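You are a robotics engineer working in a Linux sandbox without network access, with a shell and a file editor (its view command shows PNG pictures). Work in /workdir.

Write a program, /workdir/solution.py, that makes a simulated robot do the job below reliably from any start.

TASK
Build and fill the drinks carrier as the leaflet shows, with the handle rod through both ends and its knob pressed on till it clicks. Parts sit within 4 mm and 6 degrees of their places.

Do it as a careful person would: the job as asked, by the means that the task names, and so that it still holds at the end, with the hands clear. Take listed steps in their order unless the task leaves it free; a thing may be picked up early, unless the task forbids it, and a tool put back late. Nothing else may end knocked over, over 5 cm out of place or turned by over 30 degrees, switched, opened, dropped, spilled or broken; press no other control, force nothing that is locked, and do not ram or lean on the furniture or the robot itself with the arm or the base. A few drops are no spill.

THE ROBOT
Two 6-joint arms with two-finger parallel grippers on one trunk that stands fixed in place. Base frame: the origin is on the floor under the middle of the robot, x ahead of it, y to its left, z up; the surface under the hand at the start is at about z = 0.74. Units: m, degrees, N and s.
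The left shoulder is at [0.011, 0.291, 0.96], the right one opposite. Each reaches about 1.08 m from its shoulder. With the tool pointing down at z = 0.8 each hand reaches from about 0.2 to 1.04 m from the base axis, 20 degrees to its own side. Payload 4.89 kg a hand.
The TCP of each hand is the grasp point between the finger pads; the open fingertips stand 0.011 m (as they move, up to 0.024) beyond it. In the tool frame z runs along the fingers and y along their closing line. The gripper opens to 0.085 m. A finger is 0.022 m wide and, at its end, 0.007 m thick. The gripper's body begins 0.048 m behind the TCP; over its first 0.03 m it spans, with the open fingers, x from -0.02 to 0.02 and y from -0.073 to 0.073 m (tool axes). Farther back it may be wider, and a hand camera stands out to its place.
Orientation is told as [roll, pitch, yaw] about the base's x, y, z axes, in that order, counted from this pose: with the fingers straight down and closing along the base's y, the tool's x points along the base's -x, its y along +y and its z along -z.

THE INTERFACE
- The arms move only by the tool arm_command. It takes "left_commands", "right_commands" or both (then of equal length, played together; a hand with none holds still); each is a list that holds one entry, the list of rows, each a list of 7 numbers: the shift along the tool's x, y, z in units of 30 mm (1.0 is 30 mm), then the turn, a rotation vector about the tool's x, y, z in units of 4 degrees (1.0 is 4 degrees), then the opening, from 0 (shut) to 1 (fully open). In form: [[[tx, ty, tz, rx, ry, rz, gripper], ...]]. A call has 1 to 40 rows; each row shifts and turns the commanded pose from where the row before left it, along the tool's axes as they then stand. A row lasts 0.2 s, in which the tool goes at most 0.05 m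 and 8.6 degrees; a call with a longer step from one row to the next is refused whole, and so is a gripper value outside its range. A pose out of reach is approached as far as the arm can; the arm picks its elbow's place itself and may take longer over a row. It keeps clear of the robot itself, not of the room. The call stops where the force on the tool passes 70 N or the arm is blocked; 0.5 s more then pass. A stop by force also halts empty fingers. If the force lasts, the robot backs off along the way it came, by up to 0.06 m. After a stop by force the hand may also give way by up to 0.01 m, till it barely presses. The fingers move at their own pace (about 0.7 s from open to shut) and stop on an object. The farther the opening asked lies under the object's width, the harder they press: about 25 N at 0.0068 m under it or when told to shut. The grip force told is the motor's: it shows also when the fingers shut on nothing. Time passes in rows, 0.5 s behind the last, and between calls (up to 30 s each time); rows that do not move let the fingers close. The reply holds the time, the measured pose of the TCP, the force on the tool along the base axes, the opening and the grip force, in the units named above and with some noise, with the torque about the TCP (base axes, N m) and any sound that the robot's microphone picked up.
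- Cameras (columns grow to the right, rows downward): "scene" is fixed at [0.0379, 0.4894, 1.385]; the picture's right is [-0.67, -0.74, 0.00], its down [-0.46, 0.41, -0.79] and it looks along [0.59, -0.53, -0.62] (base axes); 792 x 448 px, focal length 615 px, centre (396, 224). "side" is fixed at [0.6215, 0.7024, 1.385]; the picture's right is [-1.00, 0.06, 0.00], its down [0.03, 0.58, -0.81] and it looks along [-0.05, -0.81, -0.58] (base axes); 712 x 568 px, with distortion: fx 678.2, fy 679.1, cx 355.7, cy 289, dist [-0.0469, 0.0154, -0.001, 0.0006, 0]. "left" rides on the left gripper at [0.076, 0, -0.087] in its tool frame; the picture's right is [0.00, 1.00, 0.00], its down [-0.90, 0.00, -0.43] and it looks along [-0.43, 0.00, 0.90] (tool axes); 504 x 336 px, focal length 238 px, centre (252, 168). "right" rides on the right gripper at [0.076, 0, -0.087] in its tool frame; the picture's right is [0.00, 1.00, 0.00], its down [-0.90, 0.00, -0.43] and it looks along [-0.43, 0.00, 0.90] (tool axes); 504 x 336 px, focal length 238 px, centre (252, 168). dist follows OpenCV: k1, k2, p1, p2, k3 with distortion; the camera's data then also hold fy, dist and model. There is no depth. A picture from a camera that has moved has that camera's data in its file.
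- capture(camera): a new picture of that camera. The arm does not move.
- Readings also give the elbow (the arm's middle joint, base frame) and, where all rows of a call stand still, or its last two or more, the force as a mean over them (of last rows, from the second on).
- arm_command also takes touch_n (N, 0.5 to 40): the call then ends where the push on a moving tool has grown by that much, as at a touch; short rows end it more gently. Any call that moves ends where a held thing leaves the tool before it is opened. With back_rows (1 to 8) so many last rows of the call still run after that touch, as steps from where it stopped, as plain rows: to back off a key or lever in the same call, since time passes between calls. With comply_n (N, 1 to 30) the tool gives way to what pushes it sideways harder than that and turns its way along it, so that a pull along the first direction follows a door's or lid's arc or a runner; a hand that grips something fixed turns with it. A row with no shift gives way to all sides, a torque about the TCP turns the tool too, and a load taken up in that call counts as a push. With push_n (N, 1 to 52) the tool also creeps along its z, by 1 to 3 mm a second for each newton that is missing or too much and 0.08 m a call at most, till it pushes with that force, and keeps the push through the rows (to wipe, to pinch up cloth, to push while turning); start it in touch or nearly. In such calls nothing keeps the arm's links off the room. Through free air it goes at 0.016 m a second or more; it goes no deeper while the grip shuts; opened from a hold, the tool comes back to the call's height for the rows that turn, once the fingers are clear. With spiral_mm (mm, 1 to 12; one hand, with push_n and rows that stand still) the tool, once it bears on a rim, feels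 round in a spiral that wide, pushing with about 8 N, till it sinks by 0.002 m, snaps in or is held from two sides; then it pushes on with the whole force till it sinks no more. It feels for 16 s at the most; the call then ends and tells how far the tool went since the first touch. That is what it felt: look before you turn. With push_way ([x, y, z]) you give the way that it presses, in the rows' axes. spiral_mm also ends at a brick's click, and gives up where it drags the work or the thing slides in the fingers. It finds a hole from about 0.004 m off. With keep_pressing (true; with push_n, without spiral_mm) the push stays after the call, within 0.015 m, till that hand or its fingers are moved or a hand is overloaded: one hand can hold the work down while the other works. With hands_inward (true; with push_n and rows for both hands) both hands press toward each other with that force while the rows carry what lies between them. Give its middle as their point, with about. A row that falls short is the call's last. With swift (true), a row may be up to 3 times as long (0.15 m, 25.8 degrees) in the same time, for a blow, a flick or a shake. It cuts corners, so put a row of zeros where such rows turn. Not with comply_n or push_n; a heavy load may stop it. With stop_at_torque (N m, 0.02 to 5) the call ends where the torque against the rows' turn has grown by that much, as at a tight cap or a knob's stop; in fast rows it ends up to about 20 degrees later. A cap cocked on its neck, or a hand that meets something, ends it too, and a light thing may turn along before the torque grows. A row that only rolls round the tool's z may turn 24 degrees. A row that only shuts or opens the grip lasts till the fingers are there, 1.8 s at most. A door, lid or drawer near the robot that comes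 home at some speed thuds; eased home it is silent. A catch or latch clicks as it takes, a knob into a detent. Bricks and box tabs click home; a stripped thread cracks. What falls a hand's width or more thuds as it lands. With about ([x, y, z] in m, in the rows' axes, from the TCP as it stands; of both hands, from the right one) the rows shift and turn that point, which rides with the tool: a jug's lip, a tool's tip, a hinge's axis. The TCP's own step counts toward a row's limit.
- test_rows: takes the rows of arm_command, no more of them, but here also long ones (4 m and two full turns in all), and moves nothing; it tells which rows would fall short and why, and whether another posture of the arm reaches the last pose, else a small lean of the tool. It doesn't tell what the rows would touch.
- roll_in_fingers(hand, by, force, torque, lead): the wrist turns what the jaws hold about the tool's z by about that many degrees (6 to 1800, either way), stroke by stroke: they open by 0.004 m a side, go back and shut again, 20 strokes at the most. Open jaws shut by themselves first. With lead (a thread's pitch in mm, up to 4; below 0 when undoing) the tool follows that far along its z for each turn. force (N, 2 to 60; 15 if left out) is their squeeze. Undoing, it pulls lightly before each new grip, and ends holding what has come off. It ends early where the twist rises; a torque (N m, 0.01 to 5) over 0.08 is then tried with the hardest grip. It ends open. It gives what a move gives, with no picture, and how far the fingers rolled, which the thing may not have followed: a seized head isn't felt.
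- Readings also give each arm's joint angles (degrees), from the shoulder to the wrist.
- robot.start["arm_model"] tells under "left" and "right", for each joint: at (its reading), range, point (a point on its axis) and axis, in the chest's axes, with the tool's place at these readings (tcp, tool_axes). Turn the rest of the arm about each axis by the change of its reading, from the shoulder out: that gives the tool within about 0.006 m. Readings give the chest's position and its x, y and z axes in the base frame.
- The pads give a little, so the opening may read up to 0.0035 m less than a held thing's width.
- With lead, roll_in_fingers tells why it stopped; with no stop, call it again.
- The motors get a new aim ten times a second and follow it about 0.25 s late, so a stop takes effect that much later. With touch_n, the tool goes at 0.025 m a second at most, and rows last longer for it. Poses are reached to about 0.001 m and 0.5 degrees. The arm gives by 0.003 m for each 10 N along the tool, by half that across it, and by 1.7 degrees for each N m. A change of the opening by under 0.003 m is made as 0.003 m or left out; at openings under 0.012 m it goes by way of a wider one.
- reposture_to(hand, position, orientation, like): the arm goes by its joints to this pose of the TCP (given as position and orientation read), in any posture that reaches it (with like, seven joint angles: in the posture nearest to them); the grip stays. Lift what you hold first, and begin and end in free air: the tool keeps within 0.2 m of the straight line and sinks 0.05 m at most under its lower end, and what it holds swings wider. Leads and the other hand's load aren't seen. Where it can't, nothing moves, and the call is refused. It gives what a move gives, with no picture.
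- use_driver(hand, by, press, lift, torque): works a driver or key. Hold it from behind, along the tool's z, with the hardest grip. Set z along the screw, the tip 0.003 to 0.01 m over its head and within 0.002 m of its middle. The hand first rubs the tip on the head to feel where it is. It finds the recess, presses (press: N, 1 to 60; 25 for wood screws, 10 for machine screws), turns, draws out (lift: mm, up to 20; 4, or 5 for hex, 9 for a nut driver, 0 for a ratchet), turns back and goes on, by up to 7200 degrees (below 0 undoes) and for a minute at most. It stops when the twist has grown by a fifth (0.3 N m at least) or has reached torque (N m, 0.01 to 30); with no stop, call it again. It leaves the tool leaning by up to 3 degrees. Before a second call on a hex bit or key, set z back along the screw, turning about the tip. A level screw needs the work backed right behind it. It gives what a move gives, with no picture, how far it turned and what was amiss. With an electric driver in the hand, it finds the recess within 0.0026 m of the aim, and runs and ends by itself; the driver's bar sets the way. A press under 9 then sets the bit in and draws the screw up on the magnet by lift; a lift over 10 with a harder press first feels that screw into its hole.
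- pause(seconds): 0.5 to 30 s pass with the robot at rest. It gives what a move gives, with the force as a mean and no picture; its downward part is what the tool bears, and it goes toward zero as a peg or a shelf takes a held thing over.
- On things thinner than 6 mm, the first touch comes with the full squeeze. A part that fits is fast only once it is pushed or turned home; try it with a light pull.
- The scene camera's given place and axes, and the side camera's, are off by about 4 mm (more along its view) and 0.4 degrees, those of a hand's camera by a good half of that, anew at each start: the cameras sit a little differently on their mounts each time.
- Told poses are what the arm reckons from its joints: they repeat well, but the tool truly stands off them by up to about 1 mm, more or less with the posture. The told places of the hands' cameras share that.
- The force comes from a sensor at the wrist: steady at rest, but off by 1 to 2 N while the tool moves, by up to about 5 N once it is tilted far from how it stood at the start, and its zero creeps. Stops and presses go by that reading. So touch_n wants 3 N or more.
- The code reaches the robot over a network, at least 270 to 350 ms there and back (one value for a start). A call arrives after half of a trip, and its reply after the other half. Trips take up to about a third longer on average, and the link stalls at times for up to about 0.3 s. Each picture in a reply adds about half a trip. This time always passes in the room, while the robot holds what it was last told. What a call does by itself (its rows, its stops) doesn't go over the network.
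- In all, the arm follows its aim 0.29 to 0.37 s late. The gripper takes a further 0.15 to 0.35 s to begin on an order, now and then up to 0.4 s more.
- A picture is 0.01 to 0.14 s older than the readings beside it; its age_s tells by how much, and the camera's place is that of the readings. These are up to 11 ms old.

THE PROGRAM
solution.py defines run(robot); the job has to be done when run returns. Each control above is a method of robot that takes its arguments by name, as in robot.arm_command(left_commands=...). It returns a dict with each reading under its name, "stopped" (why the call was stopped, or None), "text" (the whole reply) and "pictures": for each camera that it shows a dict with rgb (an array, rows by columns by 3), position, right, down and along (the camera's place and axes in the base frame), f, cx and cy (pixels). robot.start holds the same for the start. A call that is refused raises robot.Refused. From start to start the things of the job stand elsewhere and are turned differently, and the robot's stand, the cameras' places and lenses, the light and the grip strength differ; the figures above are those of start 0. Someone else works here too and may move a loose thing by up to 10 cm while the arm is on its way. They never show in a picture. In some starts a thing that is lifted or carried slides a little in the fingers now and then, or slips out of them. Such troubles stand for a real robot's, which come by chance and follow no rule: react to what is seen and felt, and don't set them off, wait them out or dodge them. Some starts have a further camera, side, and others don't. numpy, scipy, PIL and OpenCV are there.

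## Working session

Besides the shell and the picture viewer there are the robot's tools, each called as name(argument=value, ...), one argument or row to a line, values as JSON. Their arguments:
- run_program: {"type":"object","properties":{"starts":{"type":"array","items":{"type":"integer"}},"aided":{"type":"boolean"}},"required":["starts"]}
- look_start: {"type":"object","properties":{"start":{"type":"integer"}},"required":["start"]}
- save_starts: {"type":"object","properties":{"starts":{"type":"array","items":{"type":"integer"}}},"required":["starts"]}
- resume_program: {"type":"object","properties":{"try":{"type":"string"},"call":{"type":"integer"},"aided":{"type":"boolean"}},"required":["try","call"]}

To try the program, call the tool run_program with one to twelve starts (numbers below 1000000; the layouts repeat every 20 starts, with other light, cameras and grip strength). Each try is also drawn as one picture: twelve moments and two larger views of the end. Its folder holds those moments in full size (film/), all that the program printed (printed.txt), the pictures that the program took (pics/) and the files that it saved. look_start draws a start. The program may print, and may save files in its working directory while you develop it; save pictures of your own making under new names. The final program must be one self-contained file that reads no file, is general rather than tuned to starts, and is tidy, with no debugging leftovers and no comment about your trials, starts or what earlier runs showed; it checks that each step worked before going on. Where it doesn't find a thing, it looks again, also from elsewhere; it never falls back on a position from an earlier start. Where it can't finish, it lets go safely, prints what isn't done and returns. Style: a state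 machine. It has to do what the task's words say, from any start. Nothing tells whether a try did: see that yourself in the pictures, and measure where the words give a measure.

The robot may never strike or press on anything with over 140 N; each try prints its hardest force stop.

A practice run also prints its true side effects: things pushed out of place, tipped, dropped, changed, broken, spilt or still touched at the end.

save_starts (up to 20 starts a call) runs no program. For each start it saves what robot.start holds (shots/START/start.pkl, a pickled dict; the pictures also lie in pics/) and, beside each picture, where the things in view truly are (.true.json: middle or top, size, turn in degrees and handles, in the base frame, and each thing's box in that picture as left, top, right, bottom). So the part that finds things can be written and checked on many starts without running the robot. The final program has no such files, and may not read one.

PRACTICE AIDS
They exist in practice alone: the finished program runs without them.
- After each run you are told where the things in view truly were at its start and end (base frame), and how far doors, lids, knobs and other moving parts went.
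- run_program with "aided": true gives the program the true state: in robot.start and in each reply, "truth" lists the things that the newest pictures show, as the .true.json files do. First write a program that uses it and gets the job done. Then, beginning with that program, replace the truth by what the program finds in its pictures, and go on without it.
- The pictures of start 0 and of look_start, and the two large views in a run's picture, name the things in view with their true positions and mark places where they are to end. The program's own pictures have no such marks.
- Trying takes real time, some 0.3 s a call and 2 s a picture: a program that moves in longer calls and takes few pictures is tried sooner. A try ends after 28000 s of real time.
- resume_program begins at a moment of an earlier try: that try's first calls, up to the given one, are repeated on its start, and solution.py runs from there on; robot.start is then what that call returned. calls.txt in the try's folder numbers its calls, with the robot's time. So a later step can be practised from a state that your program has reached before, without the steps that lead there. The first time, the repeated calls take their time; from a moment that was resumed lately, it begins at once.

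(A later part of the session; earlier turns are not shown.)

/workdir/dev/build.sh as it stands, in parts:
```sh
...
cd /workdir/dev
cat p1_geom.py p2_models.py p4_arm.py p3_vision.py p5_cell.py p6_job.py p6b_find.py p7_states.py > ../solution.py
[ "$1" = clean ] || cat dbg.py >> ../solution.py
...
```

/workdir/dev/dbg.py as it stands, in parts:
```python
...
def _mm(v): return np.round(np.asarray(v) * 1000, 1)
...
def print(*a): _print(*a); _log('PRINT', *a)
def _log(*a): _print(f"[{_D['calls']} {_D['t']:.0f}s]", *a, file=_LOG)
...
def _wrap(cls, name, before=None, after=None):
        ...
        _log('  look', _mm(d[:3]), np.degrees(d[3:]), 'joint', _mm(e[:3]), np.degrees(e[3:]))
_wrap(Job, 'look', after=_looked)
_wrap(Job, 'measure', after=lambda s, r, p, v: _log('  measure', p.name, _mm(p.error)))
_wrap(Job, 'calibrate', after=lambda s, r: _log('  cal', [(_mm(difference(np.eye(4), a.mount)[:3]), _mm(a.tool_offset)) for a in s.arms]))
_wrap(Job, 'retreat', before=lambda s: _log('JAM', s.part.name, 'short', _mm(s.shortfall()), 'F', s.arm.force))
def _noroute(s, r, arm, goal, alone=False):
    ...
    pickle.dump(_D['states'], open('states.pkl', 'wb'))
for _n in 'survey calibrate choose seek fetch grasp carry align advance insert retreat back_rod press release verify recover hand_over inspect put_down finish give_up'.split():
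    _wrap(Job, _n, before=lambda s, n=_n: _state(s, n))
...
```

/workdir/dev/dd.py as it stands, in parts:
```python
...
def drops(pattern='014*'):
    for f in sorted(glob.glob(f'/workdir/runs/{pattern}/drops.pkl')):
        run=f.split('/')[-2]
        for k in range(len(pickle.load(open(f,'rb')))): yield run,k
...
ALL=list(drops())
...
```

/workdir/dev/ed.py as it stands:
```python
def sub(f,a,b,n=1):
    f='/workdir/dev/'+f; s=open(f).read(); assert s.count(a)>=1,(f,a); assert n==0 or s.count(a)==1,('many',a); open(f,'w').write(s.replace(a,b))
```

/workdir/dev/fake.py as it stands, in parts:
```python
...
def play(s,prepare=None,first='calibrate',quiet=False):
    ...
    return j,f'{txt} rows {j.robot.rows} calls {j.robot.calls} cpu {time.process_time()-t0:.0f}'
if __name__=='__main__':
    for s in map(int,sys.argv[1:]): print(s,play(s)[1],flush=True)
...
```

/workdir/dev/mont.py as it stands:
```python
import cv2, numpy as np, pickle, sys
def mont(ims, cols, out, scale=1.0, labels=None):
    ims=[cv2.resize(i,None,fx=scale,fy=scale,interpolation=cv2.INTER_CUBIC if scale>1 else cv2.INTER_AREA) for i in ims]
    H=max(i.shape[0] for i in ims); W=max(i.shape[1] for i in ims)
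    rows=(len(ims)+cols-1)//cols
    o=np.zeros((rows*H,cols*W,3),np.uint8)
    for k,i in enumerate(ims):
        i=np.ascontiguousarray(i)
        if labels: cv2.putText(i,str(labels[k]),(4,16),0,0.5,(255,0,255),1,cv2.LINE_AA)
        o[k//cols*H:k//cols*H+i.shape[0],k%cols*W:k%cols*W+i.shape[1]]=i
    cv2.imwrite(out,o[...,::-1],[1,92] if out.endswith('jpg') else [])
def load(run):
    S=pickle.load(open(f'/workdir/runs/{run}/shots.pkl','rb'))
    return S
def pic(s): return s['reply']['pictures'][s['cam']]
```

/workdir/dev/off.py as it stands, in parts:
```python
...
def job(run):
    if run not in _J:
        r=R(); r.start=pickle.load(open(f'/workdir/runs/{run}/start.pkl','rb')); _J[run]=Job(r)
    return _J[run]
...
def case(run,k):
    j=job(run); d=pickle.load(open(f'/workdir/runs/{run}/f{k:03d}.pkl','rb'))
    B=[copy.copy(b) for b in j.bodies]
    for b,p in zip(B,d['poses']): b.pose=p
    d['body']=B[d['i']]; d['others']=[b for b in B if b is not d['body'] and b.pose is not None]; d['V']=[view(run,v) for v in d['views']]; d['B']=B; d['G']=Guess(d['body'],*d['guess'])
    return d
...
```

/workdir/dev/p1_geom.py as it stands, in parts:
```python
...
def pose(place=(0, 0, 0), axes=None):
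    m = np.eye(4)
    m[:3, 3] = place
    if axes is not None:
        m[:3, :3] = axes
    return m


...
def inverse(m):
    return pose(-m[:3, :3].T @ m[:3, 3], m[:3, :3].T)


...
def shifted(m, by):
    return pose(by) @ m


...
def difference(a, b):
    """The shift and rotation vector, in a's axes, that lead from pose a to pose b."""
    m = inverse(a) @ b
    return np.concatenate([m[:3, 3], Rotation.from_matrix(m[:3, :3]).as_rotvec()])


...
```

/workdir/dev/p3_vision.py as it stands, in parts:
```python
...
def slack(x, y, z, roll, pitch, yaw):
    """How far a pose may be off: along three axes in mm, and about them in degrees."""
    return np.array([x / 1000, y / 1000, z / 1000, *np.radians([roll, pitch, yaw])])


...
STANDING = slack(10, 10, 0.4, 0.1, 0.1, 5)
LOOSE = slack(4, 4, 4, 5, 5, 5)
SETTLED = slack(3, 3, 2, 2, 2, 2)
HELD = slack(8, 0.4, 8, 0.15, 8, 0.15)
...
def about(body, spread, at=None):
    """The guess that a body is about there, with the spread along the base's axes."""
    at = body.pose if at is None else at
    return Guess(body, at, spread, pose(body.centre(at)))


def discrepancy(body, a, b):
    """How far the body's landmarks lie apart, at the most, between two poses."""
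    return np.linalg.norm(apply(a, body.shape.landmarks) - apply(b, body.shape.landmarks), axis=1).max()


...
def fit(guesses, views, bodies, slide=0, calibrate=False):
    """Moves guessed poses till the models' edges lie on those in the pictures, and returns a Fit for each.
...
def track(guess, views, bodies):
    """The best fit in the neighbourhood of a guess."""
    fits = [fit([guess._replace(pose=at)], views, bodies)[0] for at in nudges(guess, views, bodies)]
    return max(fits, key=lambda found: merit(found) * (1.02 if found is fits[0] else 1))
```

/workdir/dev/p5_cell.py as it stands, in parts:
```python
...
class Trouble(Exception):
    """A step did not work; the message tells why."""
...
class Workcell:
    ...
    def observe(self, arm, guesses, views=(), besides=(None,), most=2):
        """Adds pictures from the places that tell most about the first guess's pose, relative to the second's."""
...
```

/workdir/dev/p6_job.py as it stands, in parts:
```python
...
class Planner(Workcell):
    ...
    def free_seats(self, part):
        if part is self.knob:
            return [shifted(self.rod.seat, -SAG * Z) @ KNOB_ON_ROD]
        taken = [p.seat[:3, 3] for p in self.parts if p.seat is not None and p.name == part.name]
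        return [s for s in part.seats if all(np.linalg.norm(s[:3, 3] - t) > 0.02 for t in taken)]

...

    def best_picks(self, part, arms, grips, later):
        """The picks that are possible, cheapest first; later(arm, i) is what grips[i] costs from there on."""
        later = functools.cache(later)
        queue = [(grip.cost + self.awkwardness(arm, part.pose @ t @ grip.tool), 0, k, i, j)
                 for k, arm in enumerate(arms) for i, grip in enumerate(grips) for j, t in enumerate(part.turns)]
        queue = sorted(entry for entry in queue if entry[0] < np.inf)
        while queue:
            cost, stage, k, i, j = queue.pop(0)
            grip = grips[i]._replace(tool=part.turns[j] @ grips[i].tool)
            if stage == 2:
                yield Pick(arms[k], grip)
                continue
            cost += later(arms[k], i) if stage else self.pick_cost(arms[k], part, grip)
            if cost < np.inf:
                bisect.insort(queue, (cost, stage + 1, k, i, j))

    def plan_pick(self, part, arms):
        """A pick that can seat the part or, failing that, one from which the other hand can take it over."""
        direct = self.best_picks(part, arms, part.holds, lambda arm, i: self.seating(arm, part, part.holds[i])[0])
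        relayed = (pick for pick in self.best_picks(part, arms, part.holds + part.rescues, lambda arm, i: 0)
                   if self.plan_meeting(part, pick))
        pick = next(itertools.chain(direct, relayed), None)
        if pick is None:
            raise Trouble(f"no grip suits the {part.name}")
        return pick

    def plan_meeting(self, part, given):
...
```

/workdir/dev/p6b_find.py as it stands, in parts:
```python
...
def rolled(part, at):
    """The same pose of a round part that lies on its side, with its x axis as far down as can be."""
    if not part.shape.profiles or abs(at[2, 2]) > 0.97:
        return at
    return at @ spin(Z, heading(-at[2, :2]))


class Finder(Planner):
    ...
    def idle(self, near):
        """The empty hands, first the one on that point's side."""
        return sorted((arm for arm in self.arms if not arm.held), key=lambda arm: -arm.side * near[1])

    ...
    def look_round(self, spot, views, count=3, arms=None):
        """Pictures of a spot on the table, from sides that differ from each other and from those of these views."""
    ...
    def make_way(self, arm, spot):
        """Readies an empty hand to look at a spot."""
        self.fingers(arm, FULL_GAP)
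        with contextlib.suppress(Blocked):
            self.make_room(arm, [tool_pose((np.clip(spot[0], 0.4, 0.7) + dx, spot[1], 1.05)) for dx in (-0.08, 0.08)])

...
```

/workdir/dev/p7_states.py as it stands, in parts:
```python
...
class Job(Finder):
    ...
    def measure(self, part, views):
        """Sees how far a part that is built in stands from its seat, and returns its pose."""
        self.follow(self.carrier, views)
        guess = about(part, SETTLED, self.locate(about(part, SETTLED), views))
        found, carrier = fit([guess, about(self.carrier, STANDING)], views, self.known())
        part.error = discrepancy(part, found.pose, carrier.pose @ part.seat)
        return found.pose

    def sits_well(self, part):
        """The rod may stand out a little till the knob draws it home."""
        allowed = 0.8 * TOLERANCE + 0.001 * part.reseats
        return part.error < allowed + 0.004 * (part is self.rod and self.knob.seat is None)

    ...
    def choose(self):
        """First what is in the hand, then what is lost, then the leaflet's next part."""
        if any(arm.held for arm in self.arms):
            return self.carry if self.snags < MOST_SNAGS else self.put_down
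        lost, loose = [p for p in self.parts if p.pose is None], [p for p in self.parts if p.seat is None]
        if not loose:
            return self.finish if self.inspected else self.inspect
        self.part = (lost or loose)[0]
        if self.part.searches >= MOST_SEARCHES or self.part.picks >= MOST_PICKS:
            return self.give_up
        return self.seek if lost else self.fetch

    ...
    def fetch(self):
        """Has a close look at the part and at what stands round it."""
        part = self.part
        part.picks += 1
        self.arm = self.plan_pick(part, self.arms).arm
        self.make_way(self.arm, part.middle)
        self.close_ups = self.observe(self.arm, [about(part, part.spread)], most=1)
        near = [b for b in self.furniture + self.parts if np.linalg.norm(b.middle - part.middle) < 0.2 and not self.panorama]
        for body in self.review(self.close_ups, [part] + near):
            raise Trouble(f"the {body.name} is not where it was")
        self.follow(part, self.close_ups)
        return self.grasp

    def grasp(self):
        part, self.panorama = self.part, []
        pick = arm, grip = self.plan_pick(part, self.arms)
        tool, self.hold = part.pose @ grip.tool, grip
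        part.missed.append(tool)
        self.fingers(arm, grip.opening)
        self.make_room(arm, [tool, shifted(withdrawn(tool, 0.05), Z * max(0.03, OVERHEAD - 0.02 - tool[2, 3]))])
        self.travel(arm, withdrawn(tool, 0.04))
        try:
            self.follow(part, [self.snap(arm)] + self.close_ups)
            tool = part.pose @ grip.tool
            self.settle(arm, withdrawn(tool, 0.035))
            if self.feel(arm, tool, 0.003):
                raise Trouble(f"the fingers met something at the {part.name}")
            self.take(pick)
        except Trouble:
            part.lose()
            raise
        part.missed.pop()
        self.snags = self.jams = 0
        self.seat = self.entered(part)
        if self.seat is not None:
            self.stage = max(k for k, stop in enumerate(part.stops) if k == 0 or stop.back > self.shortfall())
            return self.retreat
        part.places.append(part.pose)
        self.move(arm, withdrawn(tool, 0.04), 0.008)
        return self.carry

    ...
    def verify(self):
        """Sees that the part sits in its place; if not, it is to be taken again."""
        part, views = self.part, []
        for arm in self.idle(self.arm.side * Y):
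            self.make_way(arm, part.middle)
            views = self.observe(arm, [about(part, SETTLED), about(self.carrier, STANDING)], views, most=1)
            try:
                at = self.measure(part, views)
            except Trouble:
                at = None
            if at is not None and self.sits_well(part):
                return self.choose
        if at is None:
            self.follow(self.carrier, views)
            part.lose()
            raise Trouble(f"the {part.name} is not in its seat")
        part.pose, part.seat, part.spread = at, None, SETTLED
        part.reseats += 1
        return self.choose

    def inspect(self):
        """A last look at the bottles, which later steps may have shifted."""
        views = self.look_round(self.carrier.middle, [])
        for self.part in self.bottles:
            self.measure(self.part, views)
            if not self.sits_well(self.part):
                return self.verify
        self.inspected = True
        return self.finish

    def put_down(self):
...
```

```bash
cd /workdir/runs; cut -c1-170 015_start2/log.txt | grep -v "truth" | head -150
```

```text
[0 0s] SURVEY   cpu 0
[8 10s] CALIBRATE   cpu 21
[34 80s]   cal [(array([-0.4, -1.8,  0.2]), array([ 0.6, -0.5,  0.2])), (array([-0.9,  1.8, -0.5]), array([-0.4,  0.4,  0.6]))]
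[34 80s] FETCH short divider  cpu 24
[34 80s]   plan right grasp [ 0.  0. 20.] [  0.   -0.    0.  -85.8] room 14.3
[37 86s]   fit#0 short divider v[0] 0.80/150 moved [-0.4  0.6 -0.1] [-0.  -0.  -0.2] err [-0.8 -0.4 -0.1] tilt 0.0/0
[37 86s] GRASP short divider  cpu 26
[37 86s]   plan right grasp [ 0.  0. 20.] [  0.  -0.   0. -86.] room 14.3
[40 95s]   fit#1 short divider v[1, 0] 0.86/296 moved [-0.3 -0.4 -0.1] [ 0.  -0.   0.1] err [-1.1 -0.8 -0.1] tilt 0.0/0
[46 106s] CARRY short divider right cpu 26
[47 111s] ALIGN short divider 0 cpu 27
[51 118s]   fit#2 carrier v[2, 3] 0.89/814 moved [ 0.1  0.3 -0. ] [-0.  0. -0.] err [-0.3 -0.5  0.5] tilt 0.0/0
[51 118s]   fit#3 short divider v[2, 3] 0.76/213 moved [ 0.1 -0.1 -0.7] [ 0.  -0.7  0. ] err [ 0.8 -0.1  1.1] tilt 0.5/0
[51 118s]   look [0.9 1.9 0.5] [-0.3  0.4 -0.1] joint [ 0.5  0.3 -0.6] [-0.1 -0.1 -0. ]
[55 131s] ALIGN short divider 1 cpu 28
[60 135s]   fit#4 carrier v[4, 5, 6] 0.80/802 moved [-0.1  0.2 -0. ] [ 0.   0.1 -0. ] err [-0.4 -0.4  0.5] tilt 0.1/0
[60 135s]   fit#5 short divider v[4, 5, 6] 0.70/256 moved [0.7 0.2 1. ] [-0.   0.3  0. ] err [ 0.6 -0.   0.2] tilt 0.3/0
[60 135s]   look [1.4 1.1 0.6] [ 0.3 -0.3 -0.1] joint [ 0.7 -0.  -0.6] [ 0.  -0.1  0. ]
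[65 140s]   fit#6 carrier v[7, 8] 0.83/658 moved [ 0.4 -0.1 -0.4] [ 0.   0.1 -0. ] err [-0.1 -0.4  0.2] tilt 0.1/0
[65 140s]   fit#7 short divider v[7, 8] 0.77/171 moved [-0.7  0.   0.2] [-0. -0.  0.] err [ 0.2 -0.4  0.7] tilt 0.4/0
[65 140s]   look [-0.7 -0.3 -0.8] [-0.2 -0.3 -0. ] joint [ 0.6  0.1 -0.5] [0. 0. 0.]
[68 146s] INSERT short divider  cpu 32
[69 153s]   move right {'touch_n': 4} F [-0.6, 0.9, 0.2] gap 0.006 stopped in row 30 (right hand): the force on the tool changed by as much as was asked
[69 153s] RELEASE short divider  cpu 32
[71 158s] VERIFY short divider  cpu 32
[75 166s]   fit#8 carrier v[9] 0.87/492 moved [-0.2  0.1 -0.2] [-0.1  0.   0. ] err [-0.4 -0.2  0.3] tilt 0.1/0
[75 166s]   fit#9 short divider v[9] 0.80/141 moved [-0.4  0.5 -0.2] [-0.4  0.3 -0. ] err [-0.8  0.1 -0.2] tilt 0.5/0
[75 166s]   measure short divider 1.8
[75 166s] FETCH long divider  cpu 33
[75 166s]   plan left grasp [36. -0. 35.] [ 20.    1.1  -0.  -86.8] room 27.0
[78 172s]   fit#10 long divider v[10] 0.87/156 moved [-1.  -0.7 -0.1] [ 0.   0.  -0.2] err [-0.3 -1.2 -0.1] tilt 0.0/0
[78 172s] GRASP long divider  cpu 35
[78 172s]   plan left grasp [36. -0. 35.] [ 20.    1.1  -0.  -87. ] room 27.0
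[81 181s]   fit#11 long divider v[11, 10] 0.85/260 moved [ 0.3  0.1 -0. ] [-0.  0.  0.] err [ 0.  -1.1 -0. ] tilt 0.0/0
[87 193s] CARRY long divider left cpu 36
[89 203s] ALIGN long divider 0 cpu 37
[91 203s] TEST right hand would fall short: row 15 (row 15: the arm would meet the robot's body; short by 0.015 m and 2.0 degrees; no clear posture reaches the last pose 
[97 214s]   fit#12 carrier v[12, 13, 14] 0.85/885 moved [-0.1 -0.2  0. ] [-0.1  0.1  0. ] err [-0.5 -0.6  0.6] tilt 0.1/0
[97 214s]   fit#13 long divider v[12, 13, 14] 0.85/364 moved [ 0.7 -0.1 -0.7] [ 0.1 -0.   0. ] err [-0.3 -0.9  0.7] tilt 0.3/0
[97 214s]   look [-0.4 -0.   0.7] [ 0.1 -0.2  0.4] joint [-0.1  0.5 -0. ] [ 0. -0.  0.]
[101 227s] ALIGN long divider 1 cpu 39
[106 232s]   fit#14 carrier v[15, 16, 17] 0.85/862 moved [0.1 0.4 0.2] [-0.  0.  0.] err [-0.5 -0.2  0.7] tilt 0.0/0
[106 232s]   fit#15 long divider v[15, 16, 17] 0.86/356 moved [-0.2 -0.4  0.2] [ 0.1 -0.2 -0. ] err [-0.6 -1.1  0.8] tilt 0.6/1
[106 232s]   look [-1.9 -0.7  0.6] [-0.2  0.5 -0.2] joint [ 0.   0.5 -0.2] [ 0.1 -0.   0. ]
[110 236s]   fit#16 carrier v[18, 19] 0.85/647 moved [ 0.1 -0.1  0.3] [-0.  0. -0.] err [-0.4 -0.3  0.8] tilt 0.0/0
[110 236s]   fit#17 long divider v[18, 19] 0.80/231 moved [-0.3 -0.  -0. ] [0. 0. 0.] err [-0.4 -1.5  0.4] tilt 0.2/0
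[110 236s]   look [-0.2 -0.   0.1] [ 0.1 -0.1 -0.2] joint [-0.1  0.1 -0.3] [ 0. -0. -0.]
[112 242s] ALIGN long divider 2 cpu 43
[115 246s] INSERT long divider  cpu 43
[116 254s]   move left {'touch_n': 4} F [-0.8, 1.3, 1.5] gap 0.006 stopped in row 36 (left hand): the force on the tool changed by as much as was asked
[116 254s] RELEASE long divider  cpu 43
[118 259s] VERIFY long divider  cpu 43
[122 268s]   fit#18 carrier v[20] 0.84/476 moved [-0.2  0.  -0.2] [ 0. -0.  0.] err [-0.6 -0.4  0.3] tilt 0.0/0
[122 268s]   fit#19 long divider v[20] 0.75/143 moved [ 0.7  0.4 -0.1] [ 0.6 -1.2  0.5] err [ 0.1 -0.9 -0.1] tilt 1.3/0
[122 268s]   measure long divider 2.3
[122 268s] FETCH zobo bottle  cpu 45
[122 268s]   plan left grasp [  0.   0. 123.] [  0.   -0.    0.  -29.5] room 57.5
[125 275s]   fit#20 zobo bottle v[21] 0.73/124 moved [0.4 1.  0. ] [-0.  0. -0.] err [-0.4 -0.1 -0.2] tilt 0.0/0
[125 275s] GRASP zobo bottle  cpu 49
[125 275s]   plan left grasp [  0.   0. 123.] [  0.   -0.    0.  -29.5] room 58.5
[128 281s]   fit#21 zobo bottle v[22, 21] 0.76/251 moved [ 0.2 -0.   0. ] [-0. -0. -0.] err [-0.2 -0.1 -0.2] tilt 0.0/0
[134 293s] CARRY zobo bottle left cpu 50
[135 298s] ALIGN zobo bottle 0 cpu 50
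[137 298s]   fit#22 carrier v[23, 24] 0.83/797 moved [ 0.  -0.1  0.1] [-0.1  0.  -0. ] err [-0.6 -0.4  0.7] tilt 0.1/0
[137 298s]   fit#23 zobo bottle v[23, 24] 0.81/214 moved [0.3 0.3 2.7] [-0.1  0.4  0. ] err [ 0.6 -0.3  0.6] tilt 0.3/0
[137 298s]   look [-0.5 -0.1 -2.5] [0.3 0.1 0. ] joint [ 0.5  0.1 -0.3] [0.1 0.1 0. ]
[141 310s] ALIGN zobo bottle 1 cpu 51
[143 310s]   fit#24 carrier v[25, 26] 0.85/772 moved [0.4 0.1 0.2] [-0.   0.  -0.1] err [-0.2 -0.4  0.7] tilt 0.0/0
[143 310s]   fit#25 zobo bottle v[25, 26] 0.78/196 moved [ 0.1  0.2 -0.6] [-0.  -0.4  0. ] err [-0.1 -0.2  0. ] tilt 0.4/0
[143 310s]   look [ 0.3 -2.  -0.2] [-0.3 -0.1  0.1] joint [ 0.4  0.1 -0.4] [ 0.1 -0.  -0. ]
[147 320s] ALIGN zobo bottle 2 cpu 52
[152 325s]   fit#26 carrier v[27, 28, 29] 0.87/980 moved [-0.1  0.5  0.3] [-0.1  0.1 -0. ] err [-0.4  0.1  0.8] tilt 0.1/0
[152 325s]   fit#27 zobo bottle v[27, 28, 29] 0.80/174 moved [-0.2 -0.2 -0.2] [ 0.1  0.2 -0. ] err [ 0.1 -0.5  1.1] tilt 0.4/0
[152 325s]   look [-0.2 -0.5  0.1] [-0.3  0.2  0.1] joint [-0.1 -0.3 -0.3] [ 0.   0.2 -0. ]
[155 331s] INSERT zobo bottle  cpu 55
[156 333s]   move left {'touch_n': 4} F [-0.3, 0.8, -1.6] gap 0.0296 stopped in row 9 (left hand): the force on the tool changed by as much as was asked
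[156 333s] RELEASE zobo bottle  cpu 55
[158 337s] VERIFY zobo bottle  cpu 55
[162 344s]   fit#28 carrier v[30] 0.79/477 moved [ 0.5 -0.4  0.6] [-0.   0.1  0.1] err [-0.  -0.5  1.1] tilt 0.1/0
[162 344s]   fit#29 zobo bottle v[30] 0.86/118 moved [1.1 0.3 2. ] [-0.2  0.1 -0. ] err [ 0.5 -0.8  1.7] tilt 0.3/0
[162 344s]   measure zobo bottle 2.8
[162 344s] FETCH zobo bottle  cpu 58
[162 344s]   plan left grasp [  0.   0. 123.] [ 0.  -0.   0.  -0.4] room 60.0
[165 352s]   fit#30 zobo bottle v[31] 0.78/125 moved [ 0.  -0.5 -0.3] [-0.   0.1  2.8] err [-0.1 -0.9 -0.5] tilt 0.1/0
[165 352s] GRASP zobo bottle  cpu 61
[165 352s]   plan left grasp [  0.   0. 123.] [ 0.  -0.   0.   2.4] room 60.0
[168 362s]   fit#31 zobo bottle v[32, 31] 0.74/251 moved [-0.   0.2 -0.1] [ 0.  0. -0.] err [-0.2 -0.8 -0.4] tilt 0.0/0
[174 375s] CARRY zobo bottle left cpu 63
[176 389s] ALIGN zobo bottle 0 cpu 63
[181 395s]   fit#32 carrier v[33, 34, 35] 0.87/898 moved [-0.2  0.1  0.1] [-0.  0. -0.] err [-0.3 -0.4  0.6] tilt 0.1/0
[181 395s]   fit#33 zobo bottle v[33, 34, 35] 0.80/200 moved [ 0.2 -0.2  0.1] [ 0.1 -0.1 -0. ] err [ 0.3 -0.5 -0.3] tilt 0.1/0
[181 395s]   look [ 0.1 -1.  -0.4] [-0.   0.1 -0. ] joint [ 0.2 -0.5 -0.4] [-0.   0.2 -0. ]
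[185 407s] ALIGN zobo bottle 1 cpu 66
[187 407s]   fit#34 carrier v[36, 37] 0.81/520 moved [0.3 0.1 0.1] [-0.  0.  0.] err [-0.1 -0.3  0.7] tilt 0.0/0
[187 407s]   fit#35 zobo bottle v[36, 37] 0.82/173 moved [ 0.2 -0.2  0.3] [ 0.  -0.1 -0. ] err [-0.4  0.2 -0. ] tilt 0.1/0
[187 407s]   look [ 0.2  0.2 -1.1] [-0.  0. -0.] joint [ 0.2 -0.4 -0.3] [-0.   0.1  0. ]
[190 416s] ALIGN zobo bottle 2 cpu 67
[195 427s]   fit#36 carrier v[38, 39, 40] 0.84/793 moved [ 0.1 -0.2  0.2] [-0.  0. -0.] err [ 0.  -0.5  0.7] tilt 0.0/0
[195 427s]   fit#37 zobo bottle v[38, 39, 40] 0.84/185 moved [-0.4 -0.1 -0.3] [ 0.1  0.4 -0. ] err [0.1 0.4 0.2] tilt 0.3/0
[195 427s]   look [-1.   0.5 -0.5] [-0.   0.5 -0. ] joint [-0.2 -0.2 -0.9] [-0.   0.2  0. ]
[196 430s] INSERT zobo bottle  cpu 69
[197 432s]   move left {'touch_n': 4} F [-0.1, 0.5, -1.7] gap 0.0296 stopped in row 9 (left hand): the force on the tool changed by as much as was asked
[197 432s] RELEASE zobo bottle  cpu 69
[199 436s] VERIFY zobo bottle  cpu 69
[203 444s]   fit#38 carrier v[41] 0.81/361 moved [-0.1 -0.1 -0.2] [ 0.   0.1 -0.1] err [-0.1 -0.6  0.4] tilt 0.1/0
[203 444s]   fit#39 zobo bottle v[41] 0.89/124 moved [ 0.7 -0.7  2. ] [-0.1  0.5 -0. ] err [0.8 0.2 1.7] tilt 0.5/0
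[203 444s]   measure zobo bottle 3.2
[205 450s]   fit#40 carrier v[41, 42] 0.80/759 moved [ 0.1  0.1 -0.1] [0.  0.1 0.1] err [-0.1 -0.6  0.4] tilt 0.1/0
[205 450s]   fit#41 zobo bottle v[41, 42] 0.84/186 moved [ 0.2 -0.9  0.3] [ 0.   0.1 -0. ] err [0.4 0.1 0. ] tilt 0.1/0
[205 450s]   measure zobo bottle 1.0
[205 450s] FETCH kunu bottle  cpu 73
[205 450s]   plan right grasp [  0.   0. 123.] [  0.   -0.    0.  -31.9] room 59.0
[208 458s]   fit#42 kunu bottle v[43] 0.92/125 moved [1.3 0.4 0. ] [0. 0. 0.] err [-0.1  0.1 -0.2] tilt 0.0/0
[208 458s] GRASP kunu bottle  cpu 75
[208 458s]   plan right grasp [  0.   0. 123.] [  0.   -0.    0.  -31.9] room 59.1
[211 466s]   fit#43 kunu bottle v[44, 43] 0.92/250 moved [-0.1 -0.4 -0. ] [-0.  0.  0.] err [-0.2 -0.3 -0.3] tilt 0.0/0
[217 478s] CARRY kunu bottle right cpu 76
[218 484s] ALIGN kunu bottle 0 cpu 76
[223 490s]   fit#44 carrier v[45, 46, 47] 0.81/939 moved [-0.1  0.3  0.3] [ 0.  0. -0.] err [-0.3 -0.3  0.9] tilt 0.0/0
[223 490s]   fit#45 kunu bottle v[45, 46, 47] 0.81/203 moved [ 0.4 -0.4  0.4] [ 0.2 -0.1 -0. ] err [ 0.3 -0.   0.5] tilt 0.7/1
[223 490s]   look [-0.1 -0.7  1.1] [-0.5 -0.3 -0.1] joint [-0.2 -0.8 -0.6] [-0.1  0.2 -0. ]
[227 502s] ALIGN kunu bottle 1 cpu 79
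[229 502s]   fit#46 carrier v[48, 49] 0.80/789 moved [-0.  -0.4  0. ] [-0.   0.1 -0.1] err [-0.3 -0.6  0.6] tilt 0.1/0
[229 502s]   fit#47 kunu bottle v[48, 49] 0.80/186 moved [ 0.2 -0.5  0.4] [ 0.2 -0.1 -0. ] err [-0.7 -0.7 -0.1] tilt 0.2/0
[229 502s]   look [ 0.4  0.9 -0.1] [ 0.1 -0.2 -0.1] joint [-0.5 -0.8 -0.3] [-0.2  0.1 -0. ]
[233 513s] ALIGN kunu bottle 2 cpu 80
[238 518s]   fit#48 carrier v[50, 51, 52] 0.81/1025 moved [ 0.3  0.3 -0. ] [ 0.1 -0.   0. ] err [-0.1 -0.4  0.5] tilt 0.1/0
[238 518s]   fit#49 kunu bottle v[50, 51, 52] 0.86/201 moved [-0.1 -0.4 -0.5] [ 0.1 -0.1 -0. ] err [ 0.3 -0.   0.3] tilt 0.4/1
[238 518s]   look [ 0.7 -0.4  0.3] [-0.3 -0.1 -0.1] joint [-0.2 -0.6 -0.2] [-0.   0.1 -0. ]
[241 524s] INSERT kunu bottle  cpu 82
[242 526s]   move right {'touch_n': 4} F [-0.2, -0.8, -1.3] gap 0.0296 stopped in row 8 (right hand): the force on the tool changed by as much as was asked
[242 526s] RELEASE kunu bottle  cpu 82
[244 530s] VERIFY kunu bottle  cpu 82
[249 541s]   fit#50 carrier v[53] 0.85/507 moved [-0.2  0.1 -0.1] [-0.1  0.  -0.1] err [-0.3 -0.2  0.4] tilt 0.1/0
[249 541s]   fit#51 kunu bottle v[53] 0.91/115 moved [ 0.2 -0.7  0.4] [-0.   0.1 -0. ] err [-0.7 -0.   0.2] tilt 0.1/0
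[249 541s]   measure kunu bottle 1.1
[249 541s] FETCH kunu bottle  cpu 85
[249 541s]   plan right grasp [  0.   0. 123.] [ 0.  -0.   0.  -0.1] room 60.0
[252 547s]   fit#52 kunu bottle v[54] 0.89/125 moved [ 1.2  0.6 -0.1] [ 0. -0.  0.] err [-0.2  0.6 -0.3] tilt 0.0/0
[252 547s] GRASP kunu bottle  cpu 88
[252 547s]   plan right grasp [  0.   0. 123.] [ 0.  -0.   0.  -0.1] room 60.0
[255 554s]   fit#53 kunu bottle v[55, 54] 0.87/250 moved [-0.1 -0.4 -0. ] [ 0. -0.  0.] err [-0.3  0.3 -0.3] tilt 0.0/0
[259 564s] CARRY kunu bottle right cpu 89
[260 569s] ALIGN kunu bottle 0 cpu 89
[265 576s]   fit#54 carrier v[56, 57, 58] 0.87/590 moved [-0.1  0.1  0.1] [-0.   0.   0.1] err [-0.4 -0.2  0.6] tilt 0.0/0
[265 576s]   fit#55 kunu bottle v[56, 57, 58] 0.86/210 moved [ 0.3 -0.1  0.9] [ 0.  0. -0.] err [-0.1 -0.4 -0.1] tilt 0.1/0
[265 576s]   look [-0.1 -0.8  0.1] [-0.  -0.1 -0.3] joint [-0.1 -0.1 -0. ] [-0. -0.  0.]
[269 588s] ALIGN kunu bottle 1 cpu 91
[271 588s]   fit#56 carrier v[59, 60] 0.85/330 moved [ 0.1 -0.1 -0. ] [ 0.  0. -0.] err [-0.3 -0.3  0.5] tilt 0.0/0
[271 588s]   fit#57 kunu bottle v[59, 60] 0.88/171 moved [ 0.5 -0.1 -0.1] [ 0.  0. -0.] err [ 0.  -0.4  0.4] tilt 0.2/0
```

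```bash
cd /workdir/runs; grep -n "PRINT\|JAM\|measure\|cal \|heard" 015_start16/log.txt | cut -c1-200; grep -n "FETCH kunu" 015_start16/log.txt | head -3
```

```text
5:[34 79s]   cal [(array([-0.9,  0.6,  0.7]), array([0. , 0.6, 1.1])), (array([ 1.4, -0.7, -5.1]), array([0.2, 1. , 1.2]))]
33:[71 166s]   measure short divider 4.7
36:[76 178s]   measure short divider 1.4
69:[120 282s]   measure long divider 1.9
102:[158 356s]   measure zobo bottle 2.1
135:[203 443s]   measure zobo bottle 3.4
138:[205 448s]   measure zobo bottle 3.1
169:[247 539s]   measure kunu bottle 2.3
203:[287 616s]   measure kunu bottle 4.0
206:[289 622s]   measure kunu bottle 1.9
249:[361 777s]   measure handle rod 1.8
272:[397 867s]   move left {} F [6.2, 16.8, 0.7] gap 0.0 heard: snap
277:[406 882s]   measure end knob 1.5
281:[416 908s]   measure zobo bottle 1.1
284:[416 908s]   measure zobo bottle 1.6
287:[416 908s]   measure kunu bottle 2.0
290:[416 908s]   measure kunu bottle 3.4
294:[419 920s]   measure kunu bottle 5.8
297:[425 936s]   measure kunu bottle 3.4
299:[425 936s] PRINT fetch: no grip suits the kunu bottle
303:[434 952s] PRINT fetch: no grip suits the kunu bottle
307:[442 964s] PRINT fetch: no grip suits the kunu bottle
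311:[450 976s] PRINT fetch: no grip suits the kunu bottle
315:[458 988s] PRINT fetch: no grip suits the kunu bottle
319:[466 1000s] PRINT fetch: no grip suits the kunu bottle
323:[474 1012s] PRINT fetch: no grip suits the kunu bottle
327:[482 1024s] PRINT fetch: no grip suits the kunu bottle
331:[490 1036s] PRINT fetch: no grip suits the kunu bottle
336:[500 1055s] PRINT Not done: the kunu bottle is not built in.
139:[205 448s] FETCH kunu bottle  cpu 77
170:[247 539s] FETCH kunu bottle  cpu 91
298:[425 936s] FETCH kunu bottle  cpu 172
```

```bash
cd /workdir/dev; grep "look\|JAM\|ALIGN" ../runs/015_start*/log.txt | grep -A12 "ALIGN handle rod 0\|ALIGN end knob 0" | cut -c20-150 | head -50; cat > t.py <<'E'
from off import *
for run in ('015_start2','015_start16'):
    L=[l for l in open(f'/workdir/runs/{run}/log.txt')]
    for i,l in enumerate(L):
        if 'measure' in l:
            k=int(L[i-1].split('#')[1].split()[0]); d=case(run,k); j=job(run); b=d['body']; B=[x for x in d['B'] if x.pose is not None]; c=d['B'][1]; txt=''
            for S in (slack(3,3,2,2,2,2),slack(3,3,.7,.5,.5,2),slack(3,3,.3,.3,.3,2)):
                f,g=fit([about(b,S,track(about(b,S),d['V'],B).pose),about(c,STANDING)],d['V'],B)
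                txt+=f' {1000*discrepancy(b,f.pose,g.pose@inverse(c.pose)@b.pose):.1f}/{f.support:.2f}'
            print(run,k,b.name,len(d['V']),txt)
E
python t.py
```

```text
/log.txt:[302 669s] ALIGN handle rod 0 cpu 119
/log.txt:[309 680s]   look [-2.7 -1.8 -1.1] [-0.6  0.8 -0. ] joint [-0.2 -0.5  0.2] [ 0.   0.1 -0. ]
/log.txt:[311 686s] ALIGN handle rod 1 cpu 121
/log.txt:[316 689s]   look [-0.3  1.6  0. ] [ 0.  -0.6  0.1] joint [-0.4 -0.   0. ] [-0.  0.  0.]
/log.txt:[322 698s]   look [ 0.6 -0.8  0.9] [0.1 0.2 0. ] joint [-0.4 -0.6 -0.1] [0.1 0.2 0. ]
/log.txt:[330 712s]   look [-0.8 -0.2 -0.5] [-0.   0.6  0. ] joint [-0.4 -0.2  0. ] [0.1 0.1 0. ]
/log.txt:[334 724s] ALIGN handle rod 2 cpu 127
/log.txt:[339 730s]   look [-0.2 -0.6 -1.3] [-0.1 -0.4  0.2] joint [0.2 0.2 0.4] [ 0.1 -0.   0. ]
/log.txt:[343 738s] ALIGN handle rod 3 cpu 129
/log.txt:[350 750s]   look [ 0.1 -0.   0.2] [-0.2  0.2  0.3] joint [ 0.3 -0.   0. ] [0.1 0.2 0. ]
/log.txt:[374 824s] ALIGN end knob 0 cpu 155
/log.txt:[376 824s]   look [-0.6  1.1  0.2] [-0.3  0.8 -0.2] joint [ 0.1 -0.3  0.3] [0.  0.3 0. ]
/log.txt:[380 832s] ALIGN end knob 1 cpu 156
log.txt:[47 111s] ALIGN short divider 0 cpu 27
log.txt:[51 118s]   look [0.9 1.9 0.5] [-0.3  0.4 -0.1] joint [ 0.5  0.3 -0.6] [-0.1 -0.1 -0. ]
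log.txt:[55 131s] ALIGN short divider 1 cpu 28
log.txt:[60 135s]   look [1.4 1.1 0.6] [ 0.3 -0.3 -0.1] joint [ 0.7 -0.  -0.6] [ 0.  -0.1  0. ]
log.txt:[65 140s]   look [-0.7 -0.3 -0.8] [-0.2 -0.3 -0. ] joint [ 0.6  0.1 -0.5] [0. 0. 0.]
log.txt:[89 203s] ALIGN long divider 0 cpu 37
log.txt:[97 214s]   look [-0.4 -0.   0.7] [ 0.1 -0.2  0.4] joint [-0.1  0.5 -0. ] [ 0. -0.  0.]
log.txt:[101 227s] ALIGN long divider 1 cpu 39
log.txt:[106 232s]   look [-1.9 -0.7  0.6] [-0.2  0.5 -0.2] joint [ 0.   0.5 -0.2] [ 0.1 -0.   0. ]
log.txt:[110 236s]   look [-0.2 -0.   0.1] [ 0.1 -0.1 -0.2] joint [-0.1  0.1 -0.3] [ 0. -0. -0.]

log.txt:[304 670s] ALIGN handle rod 0 cpu 108
log.txt:[308 678s]   look [0.1 0.4 1.3] [0.3 4.7 0.2] joint [-0.1 -0.4  0.1] [-0.   0.1  0. ]
log.txt:[316 690s]   look [-0.3 -1.  -0.5] [0.2 0.3 0.2] joint [-0.2 -0.5  0.1] [ 0.   0.1 -0. ]
log.txt:[320 699s] ALIGN handle rod 1 cpu 112
log.txt:[327 710s]   look [ 0.5 -0.2 -0.3] [-0.4 -0.2  0.3] joint [-0.  -0.2  0. ] [0. 0. 0.]
log.txt:[331 722s] ALIGN handle rod 2 cpu 114
log.txt:[336 734s]   look [-0.7 -0.6 -0.7] [ 0.   0.1 -0.3] joint [-0.1 -0.3 -0. ] [-0.1  0.  -0. ]
log.txt:[340 742s] ALIGN handle rod 3 cpu 117
log.txt:[345 754s]   look [ 0.7 -0.3 -0.4] [ 0.   0.2 -0.3] joint [-0.  -0.3  0.1] [ 0.  0. -0.]
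log.txt:[353 770s]   look [ 0.1 -0.1 -0.4] [ 0.1 -0.1 -0.2] joint [-0.  -0.3  0.2] [0. 0. 0.]
log.txt:[375 831s] ALIGN end knob 0 cpu 134
log.txt:[382 841s]   look [-1.6 -1.4  0.4] [-0.1 -1.8  0.1] joint [-0.1 -0.4  0. ] [-0. -0. -0.]
log.txt:[390 852s]   look [-0.1  0.3 -0.2] [ 0.4  0.  -0.2] joint [ 0.  -0.2  0. ] [ 0.  0. -0.]
log.txt:[393 858s] ALIGN end knob 1 cpu 138
015_start2 9 short divider 1  1.8/0.84 1.0/0.79 1.0/0.81
015_start2 19 long divider 1  2.3/0.75 0.9/0.72 0.6/0.70
015_start2 29 zobo bottle 1  2.8/0.87 0.9/0.81 0.9/0.79
015_start2 39 zobo bottle 1  3.2/0.90 1.2/0.86 0.9/0.84
015_start2 41 zobo bottle 2  1.0/0.84 1.0/0.84 1.0/0.84
015_start2 51 kunu bottle 1  1.1/0.91 0.8/0.91 0.8/0.91
015_start2 61 kunu bottle 1  1.5/0.91 0.9/0.91 0.9/0.90
015_start2 77 handle rod 1  1.0/0.80 0.3/0.79 0.4/0.79
015_start2 85 end knob 1  0.3/0.89 0.2/0.89 0.2/0.89
015_start2 87 zobo bottle 3  0.4/0.86 0.4/0.86 0.4/0.86
015_start2 89 zobo bottle 3  2.0/0.85 1.7/0.85 1.5/0.85
015_start2 91 kunu bottle 3  1.1/0.84 0.9/0.84 0.7/0.84
015_start2 93 kunu bottle 3  1.0/0.90 0.9/0.90 0.8/0.90
015_start16 7 short divider 1  4.7/0.74 0.4/0.72 0.4/0.73
015_start16 9 short divider 3  1.4/0.73 1.2/0.73 0.5/0.71
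015_start16 19 long divider 1  1.9/0.79 1.3/0.76 1.3/0.76
015_start16 29 zobo bottle 2  2.1/0.79 2.0/0.80 1.9/0.80
015_start16 39 zobo bottle 1  3.4/0.85 2.4/0.82 1.9/0.79
015_start16 41 zobo bottle 2  3.1/0.79 2.4/0.79 1.8/0.78
015_start16 51 kunu bottle 1  2.3/0.84 1.2/0.83 0.8/0.81
015_start16 61 kunu bottle 1  4.0/0.85 2.3/0.74 2.6/0.71
015_start16 63 kunu bottle 2  1.9/0.80 1.9/0.79 1.9/0.76
015_start16 80 handle rod 1  1.8/0.75 0.7/0.76 0.7/0.76
015_start16 87 end knob 1  1.5/0.65 1.6/0.66 1.6/0.66
015_start16 89 zobo bottle 3  1.1/0.76 1.0/0.76 1.0/0.76
015_start16 91 zobo bottle 3  1.6/0.72 1.5/0.71 1.4/0.71
015_start16 93 kunu bottle 3  2.0/0.80 1.8/0.80 0.7/0.79
015_start16 95 kunu bottle 3  3.4/0.77 2.0/0.78 1.9/0.78
015_start16 97 kunu bottle 1  5.8/0.81 2.6/0.67 2.8/0.63
015_start16 99 kunu bottle 3  3.4/0.72 2.5/0.72 2.0/0.68
```

```bash
cd /workdir/dev; python - <<'E'
from ed import sub
sub('p3_vision.py','SETTLED = slack(3, 3, 2, 2, 2, 2)','SETTLED = slack(3, 3, 0.4, 0.4, 0.4, 2)')
f='p6_job.py'
sub(f,'''        pick = next(itertools.chain(direct, relayed), None)
        if pick is None:
            raise Trouble(f"no grip suits the {part.name}")
        return pick
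''','''        return next(itertools.chain(direct, relayed), None)
''')
sub(f,'''    def plan_pick(self, part, arms):
        """A pick that can seat the part or, failing that, one from which the other hand can take it over."""
        direct = self.best_picks(part, arms,''','''    def plan_pick(self, part):
        """A pick that can seat the part, else one from which the other hand can take it over, else None."""
        direct = self.best_picks(part,''')
sub(f,'self.best_picks(part, arms, part.holds + part.rescues','self.best_picks(part, part.holds + part.rescues')
sub(f,'def best_picks(self, part, arms, grips, later):','def best_picks(self, part, grips, later):')
sub(f,'        later = functools.cache(later)\n','        arms, later = self.arms, functools.cache(later)\n')
f='p7_states.py'
sub(f,'''        self.arm = self.plan_pick(part, self.arms).arm
        self.make_way(self.arm, part.middle)
        self.close_ups = self.observe(self.arm, [about(part, part.spread)], most=1)
''','''        pick = self.plan_pick(part)
        arm = pick.arm if pick else self.idle(part.middle)[0]
        self.make_way(arm, part.middle)
        self.close_ups = self.observe(arm, [about(part, part.spread)], most=1 if part.spread is STANDING else 2)
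''')
sub(f,'''        pick = arm, grip = self.plan_pick(part, self.arms)
        tool, self.hold''','''        pick = self.plan_pick(part)
        if pick is None:
            return self.push
        arm, grip = pick
        tool, self.hold''')
sub(f,'''        if not loose:
            return self.finish if self.inspected else self.inspect
        self.part = (lost or loose)[0]
''','''        if not loose:
            return self.finish
        self.part = (lost or loose)[0]
        if self.part is self.rod and not self.inspected:
            return self.inspect
''')
sub(f,'views, most=1)\n            try:','views)\n            try:')
sub(f,'''        part.pose, part.seat, part.spread = at, None, SETTLED
        part.reseats += 1
        return self.choose
''','''        seat, part.seat, part.spread = part.seat, None, LOOSE
        part.pose, part.reseats = at, part.reseats + 1
        if part is self.knob or self.plan_pick(part) is None:
            part.seat = seat
        return self.choose
''')
sub(f,'''        """A last look at the bottles, which later steps may have shifted."""
        views = self.look_round(self.carrier.middle, [])
        for self.part in self.bottles:
            self.measure(self.part, views)
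            if not self.sits_well(self.part):
                return self.verify
        self.inspected = True
        return self.finish
''','''        """Before the rod bars the way: sees that no bottle was shifted by a later one."""
        views, self.inspected = self.look_round(self.carrier.middle, [], 2), True
        for self.part in self.bottles:
            with contextlib.suppress(Trouble):
                self.measure(self.part, views)
                if self.sits_well(self.part):
                    continue
            return self.verify
        return self.choose

    def push(self):
        raise Trouble(f"no grip suits the {self.part.name}")
''')
sub('dbg.py',"_wrap(Job, 'look', after=_looked)","""_wrap(Job, 'look', after=_looked)
def _felt(s, r, arm, goal, *a, **k):
    d = difference(goal, arm.pose); _log('  feel', arm.name, 'off', _mm(d[:3]), np.round(np.degrees(d[3:]), 2), 'stopped' if r else '')
_wrap(Job, 'feel', after=_felt)""")
sub('dbg.py',"hand_over inspect","hand_over push inspect")
E
head -c 1500 ../runs/015_start2/calls.txt; ls ../runs/015_start2 | grep -v "^[fv][0-9]"; cat > t_rescue.py <<'E'
from fake import *
import dd
def run(n):
    f=f'/workdir/tmp/good{n}.pkl'
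    if not os.path.exists(f): return
    run_,k=dd.ALL[n]; D=pickle.load(open(f'/workdir/runs/{run_}/drops.pkl','rb')); d=D[k]; s=int(run_[9:]); good=pickle.load(open(f,'rb'))
    def prepare(j):
        for b,p in zip(j.bodies[:5],d['poses']): b.pose=p
        part=j.bodies[d['i']]
        for q in j.parts[:j.parts.index(part)]:
            q.seat=j.free_seats(q)[0] if q is not j.rod else q.seats[int((j.carrier.pose@q.seats[1])[1,3]>(j.carrier.pose@q.seats[0])[1,3])]; q.pose=j.carrier.pose@q.seat
        part.pose=rolled(part,good); part.spread=LOOSE; j.inspected=True
    j,txt=play(s,prepare,'choose',True)
    print(n,s,j.part.name,np.round(good[:3,3],2),f'tilt {np.degrees(np.arccos(min(1,good[2,2]))):.0f}',txt,flush=True)
import os
if __name__=='__main__':
    for n in ([int(x) for x in sys.argv[2:]] or range(int(sys.argv[1]),34,2)): run(n)
E
python - <<'E'
import pickle
for n in (11,20,33): pickle.dump(pickle.load(open(f'/workdir/tmp/cand{n}.pkl','rb'))[0],open(f'/workdir/tmp/good{n}.pkl','wb'))
E
./par.sh t_rescue.py
```

```text
1 2.3 s arm_command
2 2.6 s capture
3 4.9 s arm_command
4 5.2 s capture
5 7.6 s arm_command
6 8.0 s capture
7 10.5 s arm_command
8 10.8 s capture
9 33.6 s arm_command
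10 34.0 s test_rows
11 39.0 s arm_command
12 39.3 s capture
13 39.8 s test_rows
14 44.1 s arm_command
15 44.5 s capture
16 45.0 s test_rows
17 49.4 s arm_command
18 49.7 s capture
19 50.2 s test_rows
20 53.9 s arm_command
21 54.2 s capture
22 59.3 s arm_command
23 59.7 s test_rows
24 64.6 s arm_command
25 64.9 s capture
26 65.5 s test_rows
27 69.8 s arm_command
28 70.1 s capture
29 70.6 s test_rows
30 75.0 s arm_command
31 75.2 s capture
32 75.8 s test_rows
33 79.5 s arm_command
34 79.8 s capture
35 82.8 s test_rows
36 85.9 s arm_command
37 86.2 s capture
38 89.2 s arm_command
39 94.6 s arm_command
40 94.9 s capture
41 96.6 s arm_command
42 97.9 s arm_command
43 99.2 s arm_command
44 102.5 s arm_command
45 104.0 s arm_command
46 106.3 s arm_command
47 111.2 s arm_command
48 111.5 s capture
49 112.8 s test_rows
50 118.1 s arm_command
51 118.4 s capture
52 120.7 s arm_command
53 122.1 s arm_command
54 123.4 s arm_command
55 130.9 s arm_command
56 131.2 s capture
57 131.7 s capture
58 132.9 s test_rows
59 134.8 s arm_command
60 135.1 s capture
61 137.8 s arm_command
62 139.1 s arm_command
63 140.4 s arm_command
64 140.7 s capture
65 141.2 s capture
66 143.6 s arm_command
67 145.0 s arm_command
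68 146.4 s arm_command
69 153.1 s arm_command
70 154.4 s arm_command
71 157.5 s arm_command
72 159.6 s arm_command
73 161.2calls.txt
film
film.png
log.txt
pics
printed.txt
solution.py
start.pkl
states.pkl
0 1 zobo bottle [0.52 0.17 0.74] tilt 1  zobo:l rows 235 calls 21 cpu 7
Traceback (most recent call last):
  File "/workdir/dev/t_rescue.py", line 17, in <module>
    for n in ([int(x) for x in sys.argv[2:]] or range(int(sys.argv[1]),34,2)): run(n)
                                                                               ~~~^^^
  File "/workdir/dev/t_rescue.py", line 13, in run
    j,txt=play(s,prepare,'choose',True)
          ~~~~^^^^^^^^^^^^^^^^^^^^^^^^^
  File "/workdir/dev/fake.py", line 41, in play
    if n=='grasp': txt+=f' {j.part.name[:4]}:{j.arm.name[0]}'
                                              ^^^^^^^^^^
AttributeError: 'NoneType' object has no attribute 'name'
Traceback (most recent call last):
  File "/workdir/dev/t_rescue.py", line 17, in <module>
    for n in ([int(x) for x in sys.argv[2:]] or range(int(sys.argv[1]),34,2)): run(n)
                                                                               ~~~^^^
  File "/workdir/dev/t_rescue.py", line 13, in run
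    j,txt=play(s,prepare,'choose',True)
          ~~~~^^^^^^^^^^^^^^^^^^^^^^^^^
  File "/workdir/dev/fake.py", line 41, in play
    if n=='grasp': txt+=f' {j.part.name[:4]}:{j.arm.name[0]}'
                                              ^^^^^^^^^^
AttributeError: 'NoneType' object has no attribute 'name'
1 1 zobo bottle [0.52 0.17 0.74] tilt 1  zobo:l rows 236 calls 21 cpu 7
2 1 kunu bottle [ 0.53 -0.14  0.78] tilt 91  kunu:r>l rows 267 calls 30 cpu 7
3 1 kunu bottle [ 0.46 -0.24  0.75] tilt 0  kunu:r rows 216 calls 21 cpu 6
4 1 handle rod [0.43 0.41 0.76] tilt 92  hand:l rows 234 calls 25 cpu 10
6 13 zobo bottle [0.5  0.27 0.75] tilt 0  zobo:l rows 276 calls 21 cpu 6
8 13 kunu bottle [ 0.5  -0.23  0.78] tilt 91  kunu:r>l rows 329 calls 32 cpu 9
10 13 end knob [ 0.46 -0.16  0.77] tilt 89  end :r rows 208 calls 24 cpu 19
```

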